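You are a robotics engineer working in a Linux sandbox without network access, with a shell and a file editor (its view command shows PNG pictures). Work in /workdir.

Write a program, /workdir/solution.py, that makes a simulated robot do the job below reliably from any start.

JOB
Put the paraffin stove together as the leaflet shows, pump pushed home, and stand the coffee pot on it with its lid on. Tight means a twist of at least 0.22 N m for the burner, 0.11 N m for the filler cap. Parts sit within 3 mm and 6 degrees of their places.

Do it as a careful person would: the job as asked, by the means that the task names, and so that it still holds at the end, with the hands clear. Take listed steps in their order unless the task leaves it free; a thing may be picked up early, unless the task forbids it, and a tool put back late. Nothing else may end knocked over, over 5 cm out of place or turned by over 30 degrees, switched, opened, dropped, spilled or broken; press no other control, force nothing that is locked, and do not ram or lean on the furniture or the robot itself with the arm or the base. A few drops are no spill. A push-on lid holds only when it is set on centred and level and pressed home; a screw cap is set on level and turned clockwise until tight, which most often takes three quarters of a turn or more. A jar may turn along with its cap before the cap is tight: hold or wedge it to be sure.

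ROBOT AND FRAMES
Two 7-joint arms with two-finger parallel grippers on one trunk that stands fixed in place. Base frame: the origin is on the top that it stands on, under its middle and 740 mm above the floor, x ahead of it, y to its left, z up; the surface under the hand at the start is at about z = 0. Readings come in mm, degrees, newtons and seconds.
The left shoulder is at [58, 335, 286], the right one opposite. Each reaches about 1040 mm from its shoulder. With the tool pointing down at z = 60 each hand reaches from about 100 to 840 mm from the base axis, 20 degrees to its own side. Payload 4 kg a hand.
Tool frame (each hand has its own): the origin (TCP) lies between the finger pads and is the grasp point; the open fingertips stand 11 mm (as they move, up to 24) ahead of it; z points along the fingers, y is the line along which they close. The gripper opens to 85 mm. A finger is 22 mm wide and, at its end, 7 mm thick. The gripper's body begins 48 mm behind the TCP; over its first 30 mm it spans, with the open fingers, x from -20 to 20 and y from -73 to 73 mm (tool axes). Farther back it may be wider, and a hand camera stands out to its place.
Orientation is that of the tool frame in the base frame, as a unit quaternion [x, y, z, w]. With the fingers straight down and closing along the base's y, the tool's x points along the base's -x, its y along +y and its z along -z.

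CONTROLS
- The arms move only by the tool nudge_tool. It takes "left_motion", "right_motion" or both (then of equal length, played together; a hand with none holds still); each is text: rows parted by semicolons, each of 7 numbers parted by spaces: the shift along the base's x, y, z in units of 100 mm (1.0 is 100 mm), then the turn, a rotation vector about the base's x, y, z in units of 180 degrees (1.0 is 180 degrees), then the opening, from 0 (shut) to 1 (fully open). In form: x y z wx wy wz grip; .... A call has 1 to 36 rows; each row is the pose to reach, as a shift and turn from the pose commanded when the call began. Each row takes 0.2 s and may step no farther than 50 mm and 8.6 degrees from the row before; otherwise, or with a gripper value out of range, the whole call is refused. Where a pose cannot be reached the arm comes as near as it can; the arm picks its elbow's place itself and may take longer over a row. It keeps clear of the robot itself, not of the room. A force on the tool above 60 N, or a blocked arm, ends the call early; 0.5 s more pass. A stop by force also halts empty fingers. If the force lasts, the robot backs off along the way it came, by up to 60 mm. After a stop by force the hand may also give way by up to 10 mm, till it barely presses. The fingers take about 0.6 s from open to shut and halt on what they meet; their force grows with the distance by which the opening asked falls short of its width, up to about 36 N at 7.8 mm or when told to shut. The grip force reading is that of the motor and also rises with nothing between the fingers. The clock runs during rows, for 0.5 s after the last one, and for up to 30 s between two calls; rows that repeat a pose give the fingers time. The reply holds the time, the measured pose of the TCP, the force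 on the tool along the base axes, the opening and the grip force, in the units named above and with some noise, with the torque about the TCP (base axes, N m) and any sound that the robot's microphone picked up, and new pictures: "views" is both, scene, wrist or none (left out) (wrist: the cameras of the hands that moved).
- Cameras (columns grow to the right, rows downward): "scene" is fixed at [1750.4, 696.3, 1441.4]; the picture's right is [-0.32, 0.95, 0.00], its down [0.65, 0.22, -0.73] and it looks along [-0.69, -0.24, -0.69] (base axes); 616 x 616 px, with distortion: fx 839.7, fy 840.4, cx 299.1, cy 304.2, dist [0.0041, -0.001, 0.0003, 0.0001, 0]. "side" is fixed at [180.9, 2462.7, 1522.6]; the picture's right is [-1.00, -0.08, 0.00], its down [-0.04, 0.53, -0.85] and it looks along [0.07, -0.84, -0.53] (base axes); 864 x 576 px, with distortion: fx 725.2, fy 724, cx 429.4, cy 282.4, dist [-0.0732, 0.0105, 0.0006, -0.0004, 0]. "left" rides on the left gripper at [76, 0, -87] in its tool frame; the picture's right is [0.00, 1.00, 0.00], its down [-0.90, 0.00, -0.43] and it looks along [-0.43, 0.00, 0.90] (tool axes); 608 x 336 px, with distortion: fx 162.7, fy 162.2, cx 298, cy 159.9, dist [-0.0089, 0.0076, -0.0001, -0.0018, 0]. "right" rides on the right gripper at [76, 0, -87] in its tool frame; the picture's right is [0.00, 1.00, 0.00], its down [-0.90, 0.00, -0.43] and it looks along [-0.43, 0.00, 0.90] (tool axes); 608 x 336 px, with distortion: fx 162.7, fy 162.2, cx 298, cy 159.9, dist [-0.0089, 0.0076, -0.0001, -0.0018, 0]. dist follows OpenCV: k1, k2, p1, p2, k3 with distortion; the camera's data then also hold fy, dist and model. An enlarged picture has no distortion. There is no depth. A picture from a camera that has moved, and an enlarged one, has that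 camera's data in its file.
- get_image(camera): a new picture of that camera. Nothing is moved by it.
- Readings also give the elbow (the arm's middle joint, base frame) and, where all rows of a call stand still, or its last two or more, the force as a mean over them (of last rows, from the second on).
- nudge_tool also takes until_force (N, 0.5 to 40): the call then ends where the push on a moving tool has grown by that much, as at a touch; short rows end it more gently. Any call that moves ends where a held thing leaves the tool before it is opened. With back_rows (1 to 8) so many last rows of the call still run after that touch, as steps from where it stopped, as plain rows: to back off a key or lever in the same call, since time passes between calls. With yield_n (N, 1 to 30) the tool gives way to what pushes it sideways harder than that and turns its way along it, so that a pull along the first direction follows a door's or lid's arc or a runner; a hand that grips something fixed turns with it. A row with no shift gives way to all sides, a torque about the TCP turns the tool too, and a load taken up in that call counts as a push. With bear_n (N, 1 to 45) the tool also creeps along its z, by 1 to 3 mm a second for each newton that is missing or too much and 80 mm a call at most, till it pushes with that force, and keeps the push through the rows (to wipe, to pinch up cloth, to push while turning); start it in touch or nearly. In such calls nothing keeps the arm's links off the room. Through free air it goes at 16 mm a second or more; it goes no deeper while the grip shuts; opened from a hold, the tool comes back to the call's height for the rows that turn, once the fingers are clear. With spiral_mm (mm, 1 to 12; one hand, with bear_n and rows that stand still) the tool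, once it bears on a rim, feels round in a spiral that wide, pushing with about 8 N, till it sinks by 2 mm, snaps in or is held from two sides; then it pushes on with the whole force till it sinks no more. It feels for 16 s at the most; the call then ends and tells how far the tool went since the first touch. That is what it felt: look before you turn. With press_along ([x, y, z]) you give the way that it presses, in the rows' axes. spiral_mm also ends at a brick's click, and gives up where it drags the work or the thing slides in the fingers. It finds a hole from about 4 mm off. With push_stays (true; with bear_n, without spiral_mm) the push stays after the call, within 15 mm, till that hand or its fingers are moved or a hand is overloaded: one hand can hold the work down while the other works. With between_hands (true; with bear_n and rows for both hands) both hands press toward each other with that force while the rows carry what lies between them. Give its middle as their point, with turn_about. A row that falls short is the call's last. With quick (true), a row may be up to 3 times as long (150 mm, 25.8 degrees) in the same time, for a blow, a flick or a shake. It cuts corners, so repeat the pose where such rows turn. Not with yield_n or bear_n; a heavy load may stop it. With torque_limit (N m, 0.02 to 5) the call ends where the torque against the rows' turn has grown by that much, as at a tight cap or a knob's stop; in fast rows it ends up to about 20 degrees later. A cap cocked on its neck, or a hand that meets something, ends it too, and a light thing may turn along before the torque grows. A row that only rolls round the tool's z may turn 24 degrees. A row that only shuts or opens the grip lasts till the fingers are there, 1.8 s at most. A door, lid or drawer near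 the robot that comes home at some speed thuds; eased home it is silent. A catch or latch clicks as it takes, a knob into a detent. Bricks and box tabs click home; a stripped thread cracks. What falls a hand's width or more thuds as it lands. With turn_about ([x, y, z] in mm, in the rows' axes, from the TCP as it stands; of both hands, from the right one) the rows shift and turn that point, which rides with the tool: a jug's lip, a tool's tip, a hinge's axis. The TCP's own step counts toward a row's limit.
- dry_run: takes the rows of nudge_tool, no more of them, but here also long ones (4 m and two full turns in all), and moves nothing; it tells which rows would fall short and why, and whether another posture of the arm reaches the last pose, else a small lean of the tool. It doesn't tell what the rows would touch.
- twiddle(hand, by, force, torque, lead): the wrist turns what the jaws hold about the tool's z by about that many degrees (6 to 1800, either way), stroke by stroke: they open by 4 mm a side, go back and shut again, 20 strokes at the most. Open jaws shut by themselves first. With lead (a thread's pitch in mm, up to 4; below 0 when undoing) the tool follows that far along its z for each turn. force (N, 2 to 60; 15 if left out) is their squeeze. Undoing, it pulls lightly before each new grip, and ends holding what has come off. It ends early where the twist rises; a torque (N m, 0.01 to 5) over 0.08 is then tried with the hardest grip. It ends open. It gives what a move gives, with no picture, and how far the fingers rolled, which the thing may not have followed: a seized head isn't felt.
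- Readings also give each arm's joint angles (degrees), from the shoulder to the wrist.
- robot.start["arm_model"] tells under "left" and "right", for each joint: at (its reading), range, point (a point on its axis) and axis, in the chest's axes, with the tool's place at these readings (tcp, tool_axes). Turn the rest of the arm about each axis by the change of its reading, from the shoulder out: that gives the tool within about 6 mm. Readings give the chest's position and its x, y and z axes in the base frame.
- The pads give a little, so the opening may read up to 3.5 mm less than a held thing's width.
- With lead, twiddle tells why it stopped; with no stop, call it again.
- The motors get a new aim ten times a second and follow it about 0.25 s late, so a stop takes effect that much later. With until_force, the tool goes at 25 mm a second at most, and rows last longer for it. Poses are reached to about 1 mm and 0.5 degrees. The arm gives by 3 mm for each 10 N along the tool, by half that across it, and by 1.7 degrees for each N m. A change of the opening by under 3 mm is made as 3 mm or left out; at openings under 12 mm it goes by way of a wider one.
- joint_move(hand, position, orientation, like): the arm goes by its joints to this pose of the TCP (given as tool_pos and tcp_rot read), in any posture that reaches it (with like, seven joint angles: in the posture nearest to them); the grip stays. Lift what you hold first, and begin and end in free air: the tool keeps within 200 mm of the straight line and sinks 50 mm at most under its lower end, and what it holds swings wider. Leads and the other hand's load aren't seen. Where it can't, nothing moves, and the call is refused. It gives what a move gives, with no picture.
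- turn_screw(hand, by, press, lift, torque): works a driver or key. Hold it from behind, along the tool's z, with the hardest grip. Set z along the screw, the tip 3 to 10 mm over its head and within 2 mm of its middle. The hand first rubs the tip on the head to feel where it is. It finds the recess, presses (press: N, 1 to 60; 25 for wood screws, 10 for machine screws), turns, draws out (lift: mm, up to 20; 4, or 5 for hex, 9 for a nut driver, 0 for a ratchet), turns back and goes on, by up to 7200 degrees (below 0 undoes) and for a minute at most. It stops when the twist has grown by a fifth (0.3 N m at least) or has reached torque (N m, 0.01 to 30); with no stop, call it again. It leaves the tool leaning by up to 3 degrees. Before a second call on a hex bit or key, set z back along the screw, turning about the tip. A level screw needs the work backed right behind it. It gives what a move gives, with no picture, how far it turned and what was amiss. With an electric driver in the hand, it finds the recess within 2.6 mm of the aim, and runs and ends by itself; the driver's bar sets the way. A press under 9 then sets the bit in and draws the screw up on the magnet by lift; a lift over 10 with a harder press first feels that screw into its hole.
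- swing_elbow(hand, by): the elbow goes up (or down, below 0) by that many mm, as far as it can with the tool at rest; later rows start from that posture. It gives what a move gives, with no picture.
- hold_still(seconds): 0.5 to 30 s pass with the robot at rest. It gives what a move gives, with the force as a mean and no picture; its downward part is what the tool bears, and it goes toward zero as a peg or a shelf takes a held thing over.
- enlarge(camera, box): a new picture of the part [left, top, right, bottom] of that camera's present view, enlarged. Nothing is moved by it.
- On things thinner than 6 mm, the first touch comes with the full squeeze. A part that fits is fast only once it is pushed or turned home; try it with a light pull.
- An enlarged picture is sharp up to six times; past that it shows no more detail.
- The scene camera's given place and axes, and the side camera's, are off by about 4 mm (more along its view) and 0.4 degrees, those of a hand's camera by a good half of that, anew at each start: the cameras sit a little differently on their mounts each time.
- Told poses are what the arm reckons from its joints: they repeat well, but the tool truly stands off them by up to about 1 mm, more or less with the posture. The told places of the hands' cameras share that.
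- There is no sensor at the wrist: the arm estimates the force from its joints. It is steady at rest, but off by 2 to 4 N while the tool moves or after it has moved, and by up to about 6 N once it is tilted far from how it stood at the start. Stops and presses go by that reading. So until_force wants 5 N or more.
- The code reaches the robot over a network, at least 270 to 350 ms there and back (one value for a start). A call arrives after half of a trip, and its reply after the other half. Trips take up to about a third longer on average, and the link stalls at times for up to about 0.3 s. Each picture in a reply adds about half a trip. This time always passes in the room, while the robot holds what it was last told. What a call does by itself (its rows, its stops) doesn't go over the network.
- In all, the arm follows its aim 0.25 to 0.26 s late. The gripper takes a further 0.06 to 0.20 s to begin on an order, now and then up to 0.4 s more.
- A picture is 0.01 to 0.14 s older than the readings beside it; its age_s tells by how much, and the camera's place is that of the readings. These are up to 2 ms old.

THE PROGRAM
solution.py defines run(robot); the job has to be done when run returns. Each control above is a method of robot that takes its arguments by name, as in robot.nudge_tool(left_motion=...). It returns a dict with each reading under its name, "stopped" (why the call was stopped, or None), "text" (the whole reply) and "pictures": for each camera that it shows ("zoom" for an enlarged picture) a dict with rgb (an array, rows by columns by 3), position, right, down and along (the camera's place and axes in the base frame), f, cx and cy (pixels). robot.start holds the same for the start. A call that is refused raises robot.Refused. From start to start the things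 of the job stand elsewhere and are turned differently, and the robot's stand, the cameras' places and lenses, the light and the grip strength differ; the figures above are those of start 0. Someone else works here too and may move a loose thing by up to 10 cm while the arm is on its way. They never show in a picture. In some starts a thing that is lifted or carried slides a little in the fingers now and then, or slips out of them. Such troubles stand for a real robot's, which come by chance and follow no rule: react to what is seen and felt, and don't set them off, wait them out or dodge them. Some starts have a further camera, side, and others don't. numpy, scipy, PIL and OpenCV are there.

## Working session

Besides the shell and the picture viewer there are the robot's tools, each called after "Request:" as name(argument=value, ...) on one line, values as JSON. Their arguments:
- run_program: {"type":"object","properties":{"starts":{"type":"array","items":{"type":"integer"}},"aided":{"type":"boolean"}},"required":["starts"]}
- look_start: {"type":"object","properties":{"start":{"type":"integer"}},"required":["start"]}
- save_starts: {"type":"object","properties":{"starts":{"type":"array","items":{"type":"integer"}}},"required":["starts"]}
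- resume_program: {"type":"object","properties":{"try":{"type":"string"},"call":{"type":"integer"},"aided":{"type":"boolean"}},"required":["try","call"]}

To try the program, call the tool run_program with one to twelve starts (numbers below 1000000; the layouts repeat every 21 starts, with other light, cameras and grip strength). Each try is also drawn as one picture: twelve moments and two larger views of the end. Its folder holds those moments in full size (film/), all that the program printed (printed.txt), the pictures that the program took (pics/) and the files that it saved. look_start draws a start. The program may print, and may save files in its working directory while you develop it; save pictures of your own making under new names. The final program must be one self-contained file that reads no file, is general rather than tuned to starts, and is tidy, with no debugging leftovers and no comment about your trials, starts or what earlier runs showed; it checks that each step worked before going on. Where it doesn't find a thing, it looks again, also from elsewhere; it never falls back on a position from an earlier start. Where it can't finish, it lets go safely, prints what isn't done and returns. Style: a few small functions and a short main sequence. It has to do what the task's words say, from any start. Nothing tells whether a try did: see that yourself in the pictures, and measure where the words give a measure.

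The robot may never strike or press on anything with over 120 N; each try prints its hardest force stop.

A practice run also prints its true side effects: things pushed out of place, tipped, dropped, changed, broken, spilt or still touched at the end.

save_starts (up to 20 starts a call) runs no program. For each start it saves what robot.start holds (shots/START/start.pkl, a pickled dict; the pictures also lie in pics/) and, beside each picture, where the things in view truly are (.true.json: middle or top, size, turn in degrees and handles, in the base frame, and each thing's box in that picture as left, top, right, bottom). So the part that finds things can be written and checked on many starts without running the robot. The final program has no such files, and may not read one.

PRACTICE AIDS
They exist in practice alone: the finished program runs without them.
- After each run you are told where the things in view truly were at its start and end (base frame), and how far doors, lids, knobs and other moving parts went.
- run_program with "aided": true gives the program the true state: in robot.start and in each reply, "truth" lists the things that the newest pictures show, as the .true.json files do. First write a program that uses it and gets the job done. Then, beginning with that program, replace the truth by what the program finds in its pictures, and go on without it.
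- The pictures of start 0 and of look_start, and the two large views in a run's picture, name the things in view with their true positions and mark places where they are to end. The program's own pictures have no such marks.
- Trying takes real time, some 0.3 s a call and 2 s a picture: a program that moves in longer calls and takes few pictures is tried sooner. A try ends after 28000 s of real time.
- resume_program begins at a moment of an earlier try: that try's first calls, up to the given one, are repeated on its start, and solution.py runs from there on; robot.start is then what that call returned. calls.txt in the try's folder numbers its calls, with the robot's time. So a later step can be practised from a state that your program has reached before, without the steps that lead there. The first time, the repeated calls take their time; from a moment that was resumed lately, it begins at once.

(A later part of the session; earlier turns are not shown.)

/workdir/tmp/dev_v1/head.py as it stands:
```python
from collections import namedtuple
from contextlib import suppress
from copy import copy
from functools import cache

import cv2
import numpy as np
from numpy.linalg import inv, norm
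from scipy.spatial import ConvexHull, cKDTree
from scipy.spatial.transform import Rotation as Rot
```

View /workdir/tmp/m.png

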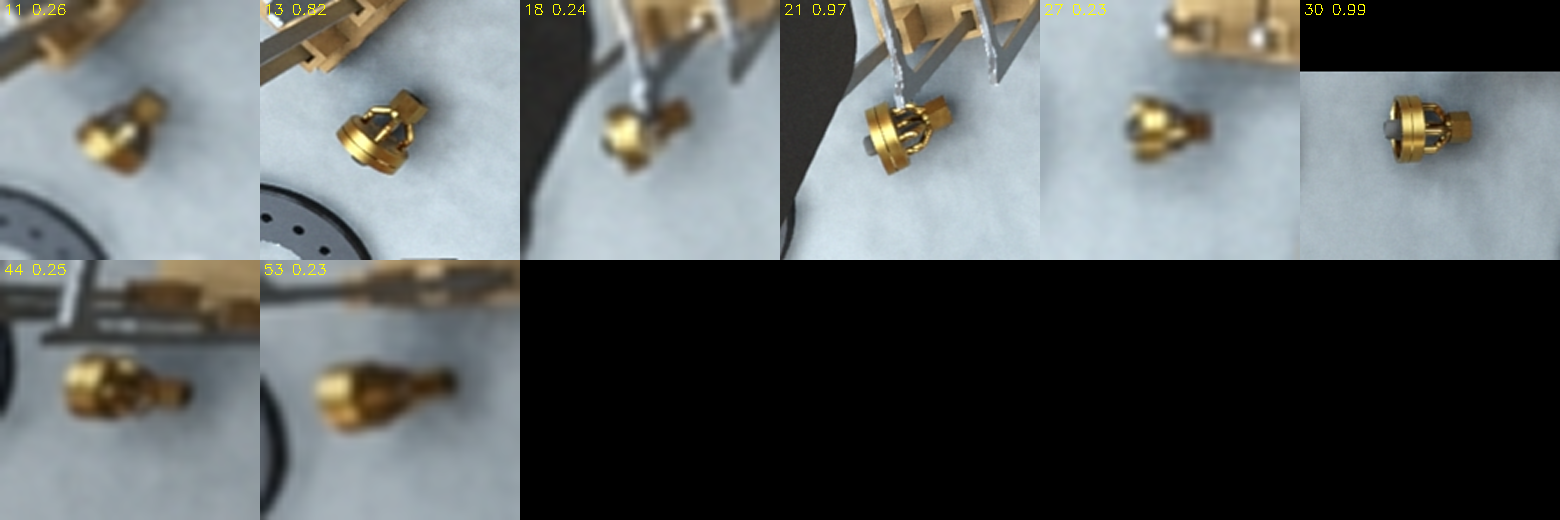

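```bash
cd /workdir; for f in runs/02[5-9]*/log.txt runs/03*/log.txt; do n=$(grep -n "^table" $f | head -1 | cut -d: -f1); [ -z "$n" ] && continue; echo "$(basename $(dirname $f)) $(sed -n "$((n-2))p" $f | sed 's/ *votes//') $(sed -n "$((n-1))p" $f| sed 's/ *votes//') $(sed -n "${n}p" $f | sed -E 's/.*leaflet (\[[^]]*\]) ypr \[ *([-0-9.]*).*/\1 \2/') B $(grep -A1 -m1 'detect burner' $f | tail -1 | sed 's/ *votes//')"; done | sed 's/  */ /g' | awk '{print}' | cut -c1-140
```

```text
025_start42 [1.24 1.24 0.84 0.64] [1.03 0.4 0.35 0.34] [ 407.23 -208.36 -0.01] -139.73 B [1.03 0.07 0.03 0.03]
025_start44 [1.3 0.43 0.42 0.4 ] [1.31 0.42 0.33 0.32] [364.66 680.57 0.02] 37.21 B [1.04 0.21 0.11 0.11]
025_start45 [0.9 0.83 0.47 0.45] [1.71 0.4 0.36 0.36] [271.7 546.92 -0. ] 49.65 B [0.42 0.2 0.2 0.16]
025_start46 [1.07 0.65 0.61 0.41] [1.73 0.4 0.33 0.26] [277.38 594.47 0.02] 45.74 B [0.95 0.18 0.15 0.13]
025_start47 [1.18 0.85 0.47 0.31] [1.96 0.53 0.51 0.49] [ 447.9 -230.65 0.02] -140. B [1. 0.08 0.07 0.07]
025_start48 [1.82 1.57 0.43 0.35] [0.71 0.49 0.42 0.4 ] [ 501.63 -198.2 0.02] -135.47 B [1.3 0.14 0.12 0.09]
025_start50 [1.33 1.3 0.34 0.28] [0.64 0.39 0.38 0.35] [700.01 112.17 0. ] -90.94 B [0.11 0.1 0.09 0.09]
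025_start64 [1.57 1.35 0.23 0.19] [0.83 0.5 0.35 0.35] [674.13 -43.41 -0.01] -88.96 B [0.57 0.15 0.1 0.09]
025_start74 [1.29 1.28 0.21 0.21] [0.75 0.41 0.33 0.31] [711.71 298.12 -0.03] 89.89 B [0.8 0.21 0.12 0.08]
026_start55 [1.2 0.84 0.47 0.42] [0.96 0.31 0.29 0.25] [810.42 313.84 -0. ] -9.29 B [0.97 0.17 0.14 0.13]
026_start66 [1.62 0.46 0.42 0.41] [1.58 0.55 0.39 0.38] [271. 543.47 -0. ] 49.85 B [0.38 0.13 0.08 0.07]
026_start67 [0.83 0.66 0.62 0.43] [1.4 0.42 0.38 0.35] [281.52 603.51 0.01] 45.57 B [0.47 0.24 0.21 0.15]
026_start68 [2. 1.99 0.38 0.3 ] [1.11 0.37 0.33 0.29] [ 446.85 -228.73 0.01] -140.06 B [0.93 0.14 0.06 0.04]
026_start69 [1.87 1.19 0.52 0.31] [1.24 0.48 0.44 0.3 ] [ 502.07 -199.45 -0.01] -135.31 B [1.04 0.17 0.13 0.08]
026_start70 [1.08 0.76 0.33 0.29] [1.13 0.34 0.34 0.33] [ 693.54 -110.24 -0.02] -89.9 B [0.93 0.3 0.08 0.07]
026_start71 [1.07 0.81 0.36 0.35] [0.62 0.36 0.32 0.31] [691.73 108.18 -0.01] -90.01 B [0.1 0.09 0.06 0.06]
026_start85 [1.89 1.82 0.51 0.19] [0.76 0.34 0.33 0.33] [675.44 -40.56 -0. ] -88.91 B [0.57 0.09 0.07 0.05]
026_start95 [1.5 1.5 0.19 0.16] [0.96 0.4 0.39 0.31] [ 693.59 -244.5 -0.01] -93.13 B [1.43 0.1 0.08 0.07]
027_start100 [1.76 1.74 0.2 0.17] [0.4 0.33 0.33 0.33] [674.09 -32.81 0.01] -83.15 B [1.08 0.1 0.1 0.1 ]
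027_start101 [1.44 1.09 0.41 0.35] [1.2 0.34 0.33 0.33] [ 624.74 -314.65 -0. ] -91.22 B [1.23 0.1 0.08 0.07]
027_start102 [0.53 0.52 0.37 0.36] [1.45 0.43 0.4 0.32] [338.59 653.72 -0. ] 49.61 B [0.97 0.11 0.1 0.08]
027_start103 [1.04 1.04 0.22 0.19] [0.41 0.4 0.35 0.29] [720.63 264.05 0.02] 89.88 B [0.49 0.29 0.14 0.1 ]
027_start93 [0.67 0.58 0.52 0.47] [1.3 0.29 0.24 0.23] [685.55 300.06 -0. ] -1.43 B [1.06 0.09 0.08 0.07]
027_start94 [1.41 1.39 0.41 0.32] [0.62 0.37 0.34 0.33] [672.76 -79.21 0.01] -90.89 B [0.7 0.3 0.21 0.08]
027_start96 [0.49 0.42 0.42 0.4 ] [0.98 0.33 0.29 0.28] [723.1 333.31 0. ] -2.39 B [0.44 0.22 0.09 0.08]
027_start98 [1.34 1.21 0.8 0.45] [0.6 0.38 0.37 0.34] [ 603.23 -185.66 0. ] -89.39 B [0.39 0.08 0.08 0.07]
027_start99 [1.64 1.24 0.29 0.26] [0.69 0.34 0.34 0.33] [683.25 121.17 0. ] -92.68 B [1.08 0.19 0.1 0.08]
028_start105 [1.5 1.04 0.62 0.52] [0.53 0.52 0.39 0.34] [ 407.39 -207.81 -0. ] -139.76 B [0.85 0.08 0.06 0.01]
028_start106 [1.05 0.87 0.32 0.22] [0.71 0.4 0.39 0.32] [676.33 -43.63 -0.03] -89.05 B [0.58 0.07 0.02 0.02]
028_start107 [0.69 0.43 0.36 0.32] [1.51 0.27 0.26 0.2 ] [355.94 668.12 0.01] 37.95 B [0.94 0.11 0.09 0.08]
028_start108 [1.22 0.75 0.45 0.44] [1.84 0.39 0.38 0.34] [275.53 542.8 0. ] 49.77 B [0.32 0.08 0.05 0.04]
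028_start109 [1.2 1.2 0.36 0.3 ] [1.67 0.41 0.39 0.36] [287.15 601.43 0.01] 45.19 B [0.3 0.19 0.18 0.14]
028_start110 [1.68 1.68 0.38 0.32] [1.85 0.52 0.5 0.3 ] [ 448.9 -223.33 0.02] -140.16 B [0.95 0.09 0.09 0.09]
028_start111 [1.42 1.38 0.49 0.39] [0.99 0.52 0.52 0.46] [ 503.44 -200.44 -0.03] -137.32 B [1.23 0.17 0.14 0.11]
028_start112 [1.4 1.14 0.35 0.24] [0.76 0.41 0.34 0.33] [ 687.63 -107.86 -0. ] -89.99 B [0.93 0.32 0.08 0.05]
028_start118 [1.13 0.81 0.49 0.37] [1.3 0.35 0.35 0.34] [811.47 311.98 0. ] -9.94 B [1.11 0.23 0.11 0.11]
029_start125 [1. 0.92 0.64 0.37] [1.14 0.35 0.32 0.29] [328.76 660.02 0.01] 49.83 B [1.03 0.14 0.1 0.1 ]
029_start132 [1.77 1.53 0.78 0.26] [0.82 0.39 0.36 0.31] [ 495.86 -207.33 -0. ] -136.55 B [1.15 0.12 0.08 0.04]
029_start133 [1.32 1.32 0.37 0.25] [1.04 0.44 0.44 0.34] [ 694.29 -112.17 0.01] -90.31 B [0.89 0.28 0.11 0.06]
029_start134 [1.24 1.14 0.33 0.33] [0.63 0.31 0.29 0.28] [695.5 109.67 -0. ] -90.66 B [0.08 0.07 0.06 0.06]
029_start135 [0.84 0.56 0.39 0.39] [1.61 0.39 0.29 0.28] [679.67 291.14 0. ] -1.55 B [1.27 0.15 0.12 0.11]
029_start136 [2. 1.27 0.31 0.26] [0.64 0.41 0.4 0.31] [678.7 -75.65 0. ] -91.04 B [0.64 0.28 0.2 0.19]
029_start137 [1.54 1.54 0.19 0.15] [0.7 0.57 0.31 0.3 ] [717.88 281.18 -0.02] 90.1 B [0.85 0.25 0.1 0.1 ]
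029_start138 [0.65 0.63 0.36 0.34] [1.31 0.29 0.29 0.28] [709.07 327.71 0.01] -2.73 B [0.98 0.25 0.15 0.09]
029_start139 [0.67 0.42 0.4 0.34] [0.42 0.29 0.29 0.26] [804.7 313.49 0.01] -9.37 B [0.91 0.16 0.09 0.07]
030_start140 [1.47 1.35 0.48 0.17] [0.6 0.39 0.39 0.34] [ 602.94 -180.21 0. ] -89.38 B [0.38 0.17 0.09 0.07]
030_start141 [1.86 1.66 0.34 0.25] [0.69 0.41 0.4 0.39] [680.66 120.77 -0. ] -92.46 B [1.07 0.17 0.09 0.06]
030_start144 [0.86 0.85 0.34 0.26] [1.63 0.4 0.4 0.32] [328.56 651.27 0.01] 50.2 B [1.21 0.1 0.09 0.06]
030_start146 [0.78 0.43 0.43 0.42] [0.98 0.42 0.39 0.35] [327.19 656.12 0. ] 49.79 B [1.28 0.12 0.12 0.11]
030_start147 [1.52 1.14 1.05 0.32] [1.04 0.48 0.46 0.3 ] [ 404.58 -211.73 -0.02] -139.93 B [1.14 0.11 0.1 0.09]
030_start149 [0.56 0.56 0.38 0.38] [1.69 0.5 0.48 0.48] [362.43 663.41 0.02] 37.26 B [0.98 0.14 0.1 0.06]
030_start156 [0.92 0.67 0.62 0.34] [1.36 0.46 0.33 0.28] [685.25 302.1 -0.01] -1.41 B [1.04 0.3 0.11 0.09]
030_start159 [0.65 0.61 0.46 0.32] [1.12 0.36 0.36 0.34] [711.58 337.1 0. ] -3.98 B [0.89 0.2 0.09 0.09]
030_start160 [0.6 0.44 0.44 0.28] [0.37 0.35 0.31 0.26] [815.13 310.09 0. ] -9.58 B [1.1 0.15 0.08 0.07]
031_start1 [1.71 1.23 0.35 0.31] [0.35 0.34 0.34 0.33] [719.37 512.35 0. ] 90.21 B [0.56 0.45 0.28 0.17]
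031_start10 [1.53 1.52 0.29 0.28] [1.1 0.42 0.41 0.34] [675.81 -77.36 -0.02] -90.61 B [0.46 0.31 0.17 0.16]
031_start3 [1.7 0.62 0.36 0.36] [1.67 0.38 0.37 0.3 ] [268.89 546.68 0.01] 48.49 B [0.32 0.08 0.06 0.06]
031_start5 [1.6 1.24 0.21 0.16] [1.14 0.4 0.39 0.34] [ 447.68 -231.69 0. ] -140.23 B [0.96 0.11 0.08 0.07]
031_start6 [2.12 1.72 0.4 0.38] [0.65 0.54 0.47 0.4 ] [ 504.25 -197.07 0. ] -136.32 B [1.27 0.18 0.1 0.1 ]
031_start7 [1.25 0.6 0.3 0.29] [0.78 0.38 0.35 0.33] [ 690.52 -107.17 -0.02] -89.94 B [0.8 0.32 0.29 0.11]
032_start169 [1.94 1.42 0.38 0.21] [1.16 0.5 0.38 0.37] [675.97 -40.37 0. ] -89.06 B [0.64 0.14 0.11 0.03]
032_start171 [1.28 0.72 0.71 0.7 ] [1.51 0.39 0.3 0.27] [270.66 545.46 0. ] 49.51 B [0.34 0.12 0.07 0.07]
032_start173 [1.69 1.3 0.38 0.36] [1.46 0.57 0.44 0.38] [ 441.81 -230.69 -0. ] -140.48 B [0.99 0.14 0.08 0.05]
032_start174 [2.12 1.62 0.43 0.43] [1.2 0.44 0.35 0.32] [ 497.8 -190.64 0. ] -136.53 B [1.1 0.18 0.11 0.11]
032_start175 [1.07 0.92 0.25 0.21] [1.19 0.38 0.3 0.3 ] [ 691.04 -109.56 -0. ] -90.26 B [0.86 0.12 0.1 0.1 ]
032_start177 [0.76 0.37 0.37 0.34] [0.99 0.38 0.35 0.29] [698.12 306.8 -0.01] -1.48 B [0.98 0.11 0.07 0.03]
032_start178 [1.97 1.52 0.4 0.4 ] [0.72 0.39 0.37 0.36] [671.13 -79. -0. ] -90.98 B [0.4 0.29 0.2 0.16]
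032_start179 [1.45 1.34 0.15 0.15] [1.08 0.44 0.32 0.32] [ 689.85 -246.87 -0.02] -93.27 B [1.28 0.18 0.17 0.1 ]
032_start180 [0.58 0.56 0.35 0.25] [1.38 0.65 0.55 0.39] [709.31 333.8 0. ] -3.19 B [1.01 0.27 0.14 0.12]
033_start189 [1.11 1.11 0.68 0.6 ] [1.41 0.49 0.48 0.48] [ 408.2 -208.72 -0.02] -139.72 B [1.16 0.12 0.1 0.07]
033_start190 [1.6 1.45 0.3 0.26] [0.72 0.33 0.33 0.32] [675.43 -41.58 -0. ] -88.98 B [0.52 0.16 0.06 0.05]
033_start191 [0.91 0.49 0.41 0.38] [1.59 0.41 0.39 0.38] [356.62 673.99 -0.01] 37.13 B [1.06 0.13 0.11 0.06]
033_start192 [1.5 1.09 0.73 0.41] [1.77 0.36 0.34 0.29] [266.97 543.45 -0.01] 48.92 B [0.32 0.09 0.08 0.08]
033_start193 [1.63 0.4 0.36 0.34] [1.02 0.37 0.36 0.34] [276.91 593.76 -0. ] 45.82 B [0.28 0.19 0.13 0.13]
033_start194 [1.82 1.54 0.42 0.42] [0.85 0.52 0.48 0.38] [ 448.71 -222.3 0.01] -139.74 B [0.9 0.1 0.09 0.06]
033_start205 [1.92 1.71 0.35 0.13] [0.63 0.48 0.36 0.33] [676.63 -33.91 -0.01] -82.44 B [0.13 0.12 0.11 0.08]
033_start206 [1.78 1.34 0.43 0.32] [0.72 0.38 0.34 0.33] [ 627.89 -318.94 -0. ] -91.62 B [0.71 0.38 0.06 0.04]
033_start208 [1.54 1.53 0.3 0.28] [0.66 0.43 0.4 0.4 ] [721.16 274.34 0.01] 89.44 B [0.47 0.35 0.2 0.1 ]
034_start205 [1.93 1.75 0.38 0.11] [0.43 0.33 0.32 0.32] [34.53 -6.07 0.01] -89.66 B [0.41 0.29 0.16 0.13]
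034_start208 [1.52 1.51 0.31 0.29] [0.66 0.36 0.35 0.33] [716.87 271.88 0.01] 91. B [0.5 0.47 0.24 0.15]
034_start210 [1.55 1.15 0.82 0.36] [1.42 0.32 0.32 0.31] [ 408.6 -205.79 -0.02] -139.8 B [0.64 0.1 0.09 0.08]
034_start211 [1.82 1.39 0.33 0.26] [0.65 0.41 0.41 0.32] [671.92 -39.38 0.01] -88.56 B [0.61 0.08 0.07 0.03]
034_start212 [0.73 0.65 0.6 0.39] [0.83 0.43 0.39 0.31] [354.08 680.97 0. ] 37.26 B [1.12 0.16 0.13 0.05]
034_start215 [1.3 1.15 0.21 0.2 ] [1.32 0.38 0.35 0.33] [ 448.53 -230.89 0. ] -140.34 B [0.88 0.1 0.1 0.08]
034_start217 [1.36 0.51 0.36 0.33] [0.68 0.38 0.33 0.31] [ 690.25 -112.58 -0.01] -90.18 B [0.91 0.36 0.32 0.09]
034_start219 [0.57 0.53 0.37 0.36] [1.23 0.3 0.23 0.21] [682.3 301.86 -0.01] -1.81 B [0.27 0.08 0.07 0.05]
```

```bash
cd /workdir && ls dev && cat dev/mk.sh && cat dev/head.py dev/geo.py dev/vision.py
```

```text
a1.py
base0.py
bundle.py
dbg.py
devrun.py
e1.py
e10.py
e11.py
e12.py
e13.py
e2.py
e3.py
e4.py
e5.py
e6.py
e7.py
e8.py
e9.py
ed.py
ed2.py
find.py
geo.py
head.py
lg.sh
lib.py
look.py
main.py
manip.py
mk.sh
mock.py
mon.sh
mont.py
motion.py
none.py
par.py
parts.py
plan.py
rv.py
stack.py
sv.py
truth.py
vision.py
x.py
cd /workdir/dev; for f in head geo vision motion parts look find plan manip main; do cat $f.py; echo; echo; done > ../solution.py; cat dbg.py devrun.py $1 >> ../solution.py
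from collections import Counter, namedtuple
from contextlib import suppress
from copy import copy
from functools import cache, cached_property, partial
from itertools import compress

import cv2
import numpy as np
from numpy.linalg import inv, norm
from scipy.spatial import ConvexHull, cKDTree
from scipy.spatial.transform import Rotation as Rot

# ---------------------------------------------------------------- geometry

X, Y, Z = np.eye(3)


def unit(v):
    return v / (np.linalg.norm(v, axis=-1, keepdims=True) + 1e-12)


def frame(p=(0, 0, 0), R=np.eye(3)):
    T = np.eye(4)
    T[:3, :3], T[:3, 3] = R, p
    return T


def shift(x=0, y=0, z=0):
    return frame((x, y, z))


def turn(axis, degrees):
    return frame(R=Rot.from_rotvec(unit(np.asarray(axis, float)) * np.radians(degrees)).as_matrix())


def apply(T, points):
    return np.asarray(points, float) @ T[:3, :3].T + T[:3, 3]


def grid(x=0, y=0, z=0, step=2):
    """Shifts in those steps, up to those distances either way."""
    axes = [np.arange(-(reach // step), reach // step + 1) * step for reach in (x, y, z)]
    return np.array([frame(p) for p in np.stack(np.meshgrid(*axes), -1).reshape(-1, 3)])


def turns(axis, reach, step):
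    """Turns in those steps, up to that angle either way."""
    return np.array([turn(axis, angle) for angle in np.arange(-(reach // step), reach // step + 1) * step])


def product(A, B):
    """Each pose of A followed by each of B."""
    return (A[:, None] @ B).reshape(-1, 4, 4)


def exact(T):
    """The pose in full precision, with its axes made square."""
    return frame(T[:3, 3], Rot.from_matrix(T[:3, :3]).as_matrix())


def twisted(T, v):
    """T after a small shift v[:3] and turn v[3:] (radians) in its own axes."""
    return T @ frame(v[:3], Rot.from_rotvec(v[3:]).as_matrix())


def between(A, B, fraction):
    swing = Rot.from_matrix(B[:3, :3] @ A[:3, :3].T).as_rotvec()
    return frame(A[:3, 3] + fraction * (B[:3, 3] - A[:3, 3]), Rot.from_rotvec(fraction * swing).as_matrix() @ A[:3, :3])


def apart(A, B):
    """Distance (mm) and angle (degrees) between two poses."""
    return norm(A[:3, 3] - B[:3, 3]), np.degrees(Rot.from_matrix(A[:3, :3].T @ B[:3, :3]).magnitude())


def tilt(T):
    """Degrees by which the z axis of a pose (or of each of an array of poses) is off the vertical."""
    return np.degrees(np.arccos(np.minimum(1, np.abs(T[..., 2, 2]))))


def heading(T):
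    """Degrees by which the x axis of a pose is turned about the vertical."""
    return np.degrees(np.arctan2(T[1, 0], T[0, 0]))


def lathe(*profile, n=32):
    """Corners of a round body from its (radius, height) pairs."""
    a = np.arange(n) * 2 * np.pi / n
    return np.vstack([np.c_[r * np.cos(a), r * np.sin(a), np.full(n, z)] for r, z in profile])


def box(x0, x1, y0, y1, z0, z1):
    return np.array([(x, y, z) for x in (x0, x1) for y in (y0, y1) for z in (z0, z1)], float)


def plate(outline, thickness):
    return np.array([(x, y, z) for x, z in outline for y in (-thickness / 2, thickness / 2)], float)


def rod(a, b, r0, r1=None):
    a, b = np.asarray(a, float), np.asarray(b, float)
    R = Rot.align_vectors([b - a], [Z])[0].as_matrix()
    return apply(frame(a, R), lathe((r0, 0), (r1 or r0, np.linalg.norm(b - a)), n=12))


def oblong(x0, x1, y0, y1, z):
    return np.array([(x0, y0, z), (x1, y0, z), (x1, y1, z), (x0, y1, z)], float)


def surface_points(a, b, c):
    n = int(max(norm(b - a), norm(c - a), norm(c - b)) / 4) + 1
    i, j = np.triu_indices(n + 1)
    return a + np.outer(i / n, b - a) + np.outer(1 - j / n, c - a)


def thinned(points, cell):
    return points[np.unique(np.floor(points / cell), axis=0, return_index=True)[1]]


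class Shape:
    """A thing made of convex pieces; loops are further edges on upward faces (holes, rims)."""

    def __init__(self, pieces, loops=(), step=1.5, symmetric=False):
        self.pieces, self.loops, self.planes, edges = list(pieces), list(loops), [], []
        for corners in pieces:
            hull = ConvexHull(corners)
            self.planes.append(np.unique(hull.equations.round(4), axis=0))
            normals = hull.equations[:, :3]
            for i, (face, others) in enumerate(zip(hull.simplices, hull.neighbors)):
                for k, j in enumerate(others):
                    if j > i and normals[i] @ normals[j] < 0.9999:
                        edges.append((*corners[np.delete(face, k)], normals[i], normals[j]))
        for loop in loops:
            up = unit(np.cross(loop, np.roll(loop, -1, 0)).sum(0))
            edges += [(a, b, up, 0 * up) for a, b in zip(loop, np.roll(loop, -1, 0))]
        a, b, n1, n2 = np.array(edges).transpose(1, 0, 2)
        length = np.linalg.norm(b - a, axis=1)
        count = np.maximum(1, np.rint(length / step)).astype(int)
        of = np.repeat(np.arange(len(a)), count)
        along = np.concatenate([(np.arange(c) + 0.5) / c for c in count])[:, None]
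        self.points, self.tangents = a[of] + along * (b - a)[of], unit(b - a)[of]
        self.n1, self.n2, self.length = n1[of], n2[of], (length / count)[of]
        self.crease = (self.n1 * self.n2).sum(1) < 0.6
        self.corners = np.vstack(pieces)
        low, high = self.corners.min(0), self.corners.max(0)
        self.middle, self.radius, self.symmetric, self.samples = (low + high) / 2, norm(high - low) / 2, symmetric, {}
        self.flip = frame(self.middle) @ turn(X, 180) @ frame(-self.middle)
        self.marks = np.array([low, high, low * [1, 0, 0] + high * [0, 1, 1]])
        if symmetric:
            self.marks = self.middle + np.outer([-0.7, 0.7], self.radius * Z)

    @cached_property
    def skin(self):
        """Points all over the surface."""
        return thinned(np.vstack([surface_points(*piece[face]) for piece in self.pieces for face in ConvexHull(piece).simplices]), 4)

    def joined(self, other, *poses):
        """This shape together with another one in each of the poses."""
        return Shape(self.pieces + [apply(pose, piece) for pose in poses for piece in other.pieces],
                     self.loops + [apply(pose, loop) for pose in poses for loop in other.loops])

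    def hides(self, eye, points):
        """Which points lie behind or within the shape, seen from the eye (all in its own frame)."""
        hidden = np.zeros(len(points), bool)
        for planes in self.planes:
            start = planes[:, :3] @ eye + planes[:, 3] + 0.15
            rate = (points - eye) @ planes[:, :3].T
            t = -start / np.where(np.abs(rate) < 1e-9, 1e-9, rate)
            enter = np.where(rate <= -1e-9, t, 0).max(1)
            hidden |= enter < np.minimum(1, np.where(rate > -1e-9, t, 1).min(1))
        return hidden

    def edges(self, eye):
        """Indices of the edge points that the eye sees, and which of them are on an outline."""
        ray = unit(eye - self.points)
        f1, f2 = (ray * self.n1).sum(1), (ray * self.n2).sum(1)
        outline = f1 * f2 < 0
        index = np.flatnonzero(outline | (self.crease & (np.maximum(f1, f2) > 0.1)))
        index = index[~self.hides(eye, self.points[index])]
        return index, outline[index]

    def sample(self, key, eye, count):
        """Indices of that many points spread over the edges that the eye sees; they are kept for eyes of the same key."""
        if (key, count) not in self.samples:
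            index, outline = self.edges(eye)
            weight = np.cumsum(self.length[index] * np.where(outline, 1, 0.5))
            self.samples[key, count] = index[np.searchsorted(weight, (np.arange(count) + 0.5) / count * weight[-1])]
        return self.samples[key, count]

    def lying(self, tip):
        """Its pose on a table when it is tipped by that rotation vector (degrees)."""
        return shift(z=max(0, -apply(turn(tip, norm(tip)), self.corners)[:, 2].min())) @ turn(tip, norm(tip))

    def grounded(self, pose):
        """The pose laid exactly on the table, where the side under the tipped shape's middle very nearly lies on it."""
        sides, middle = ConvexHull(apply(pose, self.corners)).equations, frame(apply(pose, self.middle))
        lowest = sides[(sides[:, 2] / (sides @ middle[:, 3])).argmax(), :3]
        level = middle @ frame(R=Rot.align_vectors([-Z], [lowest])[0].as_matrix()) @ inv(middle) @ pose
        level = shift(z=-min(level[2, 3], apply(level, self.corners)[:, 2].min())) @ level
        return level if tilt(pose) > 0.01 and lowest[2] < -0.99 and abs((level - pose)[2] @ [*self.middle, 1]) < 2.5 else pose
# ---------------------------------------------------------------- fitting shapes to pictures

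class View:
    """An enlarged picture from a hand's camera; mount is that camera's correction (shared, 4 x 4)."""

    def __init__(self, picture, mount):
        axes = np.c_[picture["right"], picture["down"], picture["along"]]
        self.told = frame(picture["position"], Rot.from_matrix(axes).as_matrix())
        self.mount, self.f, self.centre = mount, picture["f"], np.array([picture["cx"], picture["cy"]])
        self.rgb, self.size = picture["rgb"], np.array(picture["rgb"].shape[1::-1])
        self.lab = cv2.GaussianBlur(cv2.cvtColor(np.float32(self.rgb) / 255, cv2.COLOR_RGB2Lab), (0, 0), 0.7)
        self.blockers, self.overlooked = [], []

    @property
    def pose(self):
        return self.told @ self.mount

    def project(self, points):
        local = apply(inv(self.pose), points)
        return self.centre + self.f * local[..., :2] / np.maximum(local[..., 2:], 1)

    def within(self, pixels, margin=3):
        return ((pixels > margin) & (pixels < self.size - 1 - margin)).all(-1)

    def open_pixels(self):
        """A mask of the pixels that lie inside the picture's border and away from the pieces that are to be overlooked."""
        mask = np.zeros(self.size[::-1], np.uint8)
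        mask[2:-2, 2:-2] = 1
        for piece in self.overlooked:
            cv2.fillConvexPoly(mask, cv2.convexHull(np.int32(self.project(piece).clip(-1e4, 1e4))), 0)
        return cv2.erode(mask, np.ones((11, 11)))

    def clear(self, points):
        """Which points are in the picture and not behind something known."""
        clear = self.within(self.project(points))
        for shape, pose in self.blockers:
            clear[clear] = ~shape.hides(apply(inv(pose), self.pose[:3, 3]), apply(inv(pose), points[clear]))
        return clear


def pick_from(image, pixels):
    """Interpolated values of an image at an array (n, m, 2) of pixels."""
    return cv2.remap(image, np.float32(pixels), None, cv2.INTER_LINEAR, borderMode=cv2.BORDER_REPLICATE)


class Trace:
    """The edge points of a shape in one view, and the picture's edges near each of them."""

    def __init__(self, shape, pose, view, reach):
        eye = apply(inv(pose), view.pose[:3, 3])
        index, outline = shape.edges(eye)
        keep = view.clear(apply(pose, shape.points[index]))
        index, outline = index[keep], outline[keep]
        self.view, self.local = view, shape.points[index]
        world = apply(pose, self.local)
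        self.pixels = view.project(world)
        self.scale = view.f / max(30, apply(inv(view.pose), pose[:3, 3])[2])
        step = view.project(apply(pose, self.local + 0.1 * shape.tangents[index])) - self.pixels
        self.tangent = unit(step)
        self.normal = self.tangent[:, ::-1] * [1, -1]
        self.weight = shape.length[index] * norm(step, axis=1) * 10 / self.scale * np.where(outline, 1, 0.5)
        self.offsets = self.strength = np.zeros((0, 1))
        if len(index):
            self.find_edges(int(reach * self.scale) + 3)

    def find_edges(self, half):
        s = np.arange(-half, half + 1.0)
        line = self.pixels[:, None] + s[:, None] * self.normal[:, None]
        lab = sum(pick_from(self.view.lab, line + k * self.tangent[:, None]) for k in (-2, -1, 0, 1, 2)) / 5
        g = norm(lab[:, 2:] - lab[:, :-2], axis=2) / 2
        before, here, after = g[:, :-2], g[:, 1:-1], g[:, 2:]
        peak = (here > before) & (here >= after)
        self.offsets = s[2:-2] + 0.5 * (before - after) / np.minimum(before - 2 * here + after, -1e-6) * peak
        self.strength = peak * here ** 2 / (here ** 2 + 1.5 ** 2) * (0.7 + 0.3 * here / (here + 5))

    def residuals(self, pose, sigma):
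        """Distance (px) from each point to the edges near it, and how well each is matched (0 to 1)."""
        moved = ((self.view.project(apply(pose, self.local)) - self.pixels) * self.normal).sum(1)
        gap = self.offsets - moved[:, None]
        near = self.strength * np.exp(-0.5 * (gap / max(0.8, sigma * self.scale)) ** 2)
        return (near * gap).sum(1) / (near.sum(1) + 1e-9), near.max(1)

    def slopes(self, pose):
        """How the points move along their normals with a twist of the shape, and of the camera."""
        camera = self.view.pose
        p = apply(inv(camera) @ pose, self.local)
        g = np.c_[self.normal, -(self.normal * p[:, :2]).sum(1) / p[:, 2]] * self.view.f / p[:, 2:]
        h = g @ camera[:3, :3].T @ pose[:3, :3]
        return np.c_[h, np.cross(self.local, h)], -np.c_[g, np.cross(p, g)]


def refine(shape, pose, views, spread, reach=2.0, about=None, mount=None, play=0):
    """Fits a pose to the views; spread is how far (mm, degrees) each of its six freedoms may be off, in its own axes
    or in those of the pose "about". With mount, that camera correction is fitted as well, within about play mm.
    Gives the pose and the share of its edges that were found."""
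    spread = np.r_[spread, np.multiply([1, 1, 1, 0.1, 0.1, 0.1], play)]
    axes = np.eye(12)
    if about is not None:
        own = inv(about) @ pose
        axes[:3, :3] = axes[3:6, 3:6] = own[:3, :3]
        axes[:3, 3:6] = np.cross(own[:3, 3], own[:3, :3].T).T
    axes /= (spread * np.tile([1, 1, 1] + [np.pi / 180] * 3, 2) + 1e-5)[:, None]
    prior, total = axes.T @ axes, np.zeros(12)
    for start, end in ((reach / 2, reach / 4), (reach / 4, 0.2)):
        traces = [t for t in (Trace(shape, pose, view, 2.5 * start) for view in views) if len(t.local)]
        for sigma in np.geomspace(start, end, 8):
            H, b = prior, -prior @ total
            for trace in traces:
                gap, match = trace.residuals(pose, sigma)
                J = np.hstack(trace.slopes(pose))
                w = trace.weight * match / (match + 0.2) / (3 * trace.scale * max(sigma, 0.3)) ** 2
                H, b = H + J.T @ (J * w[:, None]), b + J.T @ (w * gap)
            step = np.linalg.solve(H, b)
            total += step
            pose = twisted(pose, step[:6])
            if mount is not None:
                mount[:] = twisted(mount, step[6:])
    found = sum(t.weight @ t.residuals(pose, 0.4)[1] for t in traces)
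    return pose, found / (sum(t.weight.sum() for t in traces) + 10)


def evidence(shape, pose, views):
    """How much more of the shape's edges the views show than they would by chance (mm)."""
    traces = (Trace(shape, pose, view, 1.5) for view in views)
    return sum(t.weight @ (t.residuals(pose, 0.4)[1] - 0.25) for t in traces if len(t.local))


def edge_maps(view, blur):
    """For each of eight directions, how clear an edge runs that way within blur pixels of each pixel."""
    lab = cv2.GaussianBlur(view.lab, (0, 0), max(0.3, blur / 4))
    gx, gy = (cv2.Sobel(lab, cv2.CV_32F, dx, 1 - dx) / 8 for dx in (1, 0))
    xx, yy, xy = (gx * gx).sum(2), (gy * gy).sum(2), (gx * gy).sum(2)
    power, across = np.hypot(xx - yy, 2 * xy), np.arctan2(2 * xy, xx - yy)
    strength = power / (power + 1.5 ** 2) * (0.7 + 0.3 * power / (power + 25))
    strength *= (power > 0.5 * cv2.dilate(power, np.ones((3, 3)))) * view.open_pixels()
    disc = cv2.getStructuringElement(cv2.MORPH_ELLIPSE, (2 * round(blur) + 1,) * 2)
    maps = np.array([cv2.dilate(strength * np.maximum(0, -np.cos(across - k * np.pi / 4)) ** 3, disc) for k in range(8)], np.float32)
    maps -= 0.5 * np.roll(maps, 4, 0)
    return np.array([cv2.GaussianBlur(m, (0, 0), blur / 2) for m in maps])


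def matches(shape, poses, view, maps, count):
    """How well about count of the shape's edge points lie on edges of the view, in each of many poses."""
    scores, middles = np.zeros(len(poses)), poses[:, :3, :3] @ np.float32(shape.middle) + poses[:, :3, 3]
    near = np.flatnonzero(view.within(view.project(middles), -shape.radius * view.f / max(30, view.pose[2, 3] - middles[0, 2])))
    local = np.float32(inv(view.pose)) @ np.float32(poses[near])
    eyes = -np.einsum("nji,nj->ni", local[:, :3, :3], local[:, :3, 3])
    keys = np.round(6 * unit(eyes - shape.middle)) @ [1, 20, 400]
    order = np.argsort(keys)
    for group in np.split(order, np.flatnonzero(np.diff(keys[order])) + 1) if len(near) else ():
        index = shape.sample(keys[group[0]], eyes[group[len(group) // 2]], count)
        for part in np.array_split(group, 1 + len(group) * count // 50000):
            R = local[part, :3, :3].reshape(-1, 3)
            p, t = ((R @ np.float32(a[index].T)).reshape(len(part), 3, -1) for a in (shape.points, shape.tangents))
            p += local[part, :3, 3:]
            u, v = p[:, 0] / np.maximum(p[:, 2], 1), p[:, 1] / np.maximum(p[:, 2], 1)
            way = np.rint(np.arctan2(t[:, 1] - v * t[:, 2], t[:, 0] - u * t[:, 2]) * (8 / np.pi)).astype(int) % 8
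            u, v = (np.clip(np.rint(view.f * w + float(c)), 0, int(n) - 1).astype(int) for w, c, n in zip((u, v), view.centre, view.size))
            scores[near[part]] = maps[way, v, u].mean(1)
    return scores


def search(shape, poses, views, slack, number):
    """That number of unlike poses which suit the views best, from many that lie about slack mm apart."""
    maps = []
    for view in views:
        distance = np.median(norm(poses[:, :3, 3] - view.pose[:3, 3], axis=1))
        maps.append(edge_maps(view, max(1, 0.5 * slack * view.f / distance)))
    for count, kept in ((24, max(1500, len(poses) // 15)), (150, 1500)):
        scores = sum(matches(shape, poses, view, m, count) for view, m in zip(views, maps))
        poses = poses[np.argsort(-scores)[:kept]]
    marks, best = poses[:, :3, :3] @ shape.marks.T + poses[:, :3, 3:], []
    while len(poses) and len(best) < number:
        best.append(poses[0])
        unlike = norm(marks - marks[0], axis=1).max(1) > 2 * slack
        poses, marks = poses[unlike], marks[unlike]
    return best


def home_in(shape, pose, views):
    """A pose above the table that suits the views, found by ever finer random moves from a rough guess."""
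    random, poses, count = np.random.default_rng(0), [pose], 6000
    for slack in (8, 8, 5, 3, 2):
        steps = slack * random.uniform(0.5, 4, (count, 1)) * random.normal(size=(2, count, 3))
        moves = np.tile(np.eye(4), (count, 1, 1))
        moves[:, :3, 3], moves[:, :3, :3] = steps[0], Rot.from_rotvec(steps[1] * 1.5 / shape.radius).as_matrix()
        poses = product(np.array(poses), frame(shape.middle) @ moves @ frame(-shape.middle))
        poses[:, 2, 3] = np.maximum(poses[:, 2, 3], -(poses[:, 2, :3] @ thinned(shape.corners, 8).T).min(1))
        poses = search(shape, poses, views, slack, 5)
    return refine(shape, poses[0], views, np.full(6, 4), 3, frame(apply(poses[0], shape.middle)))[0]
```

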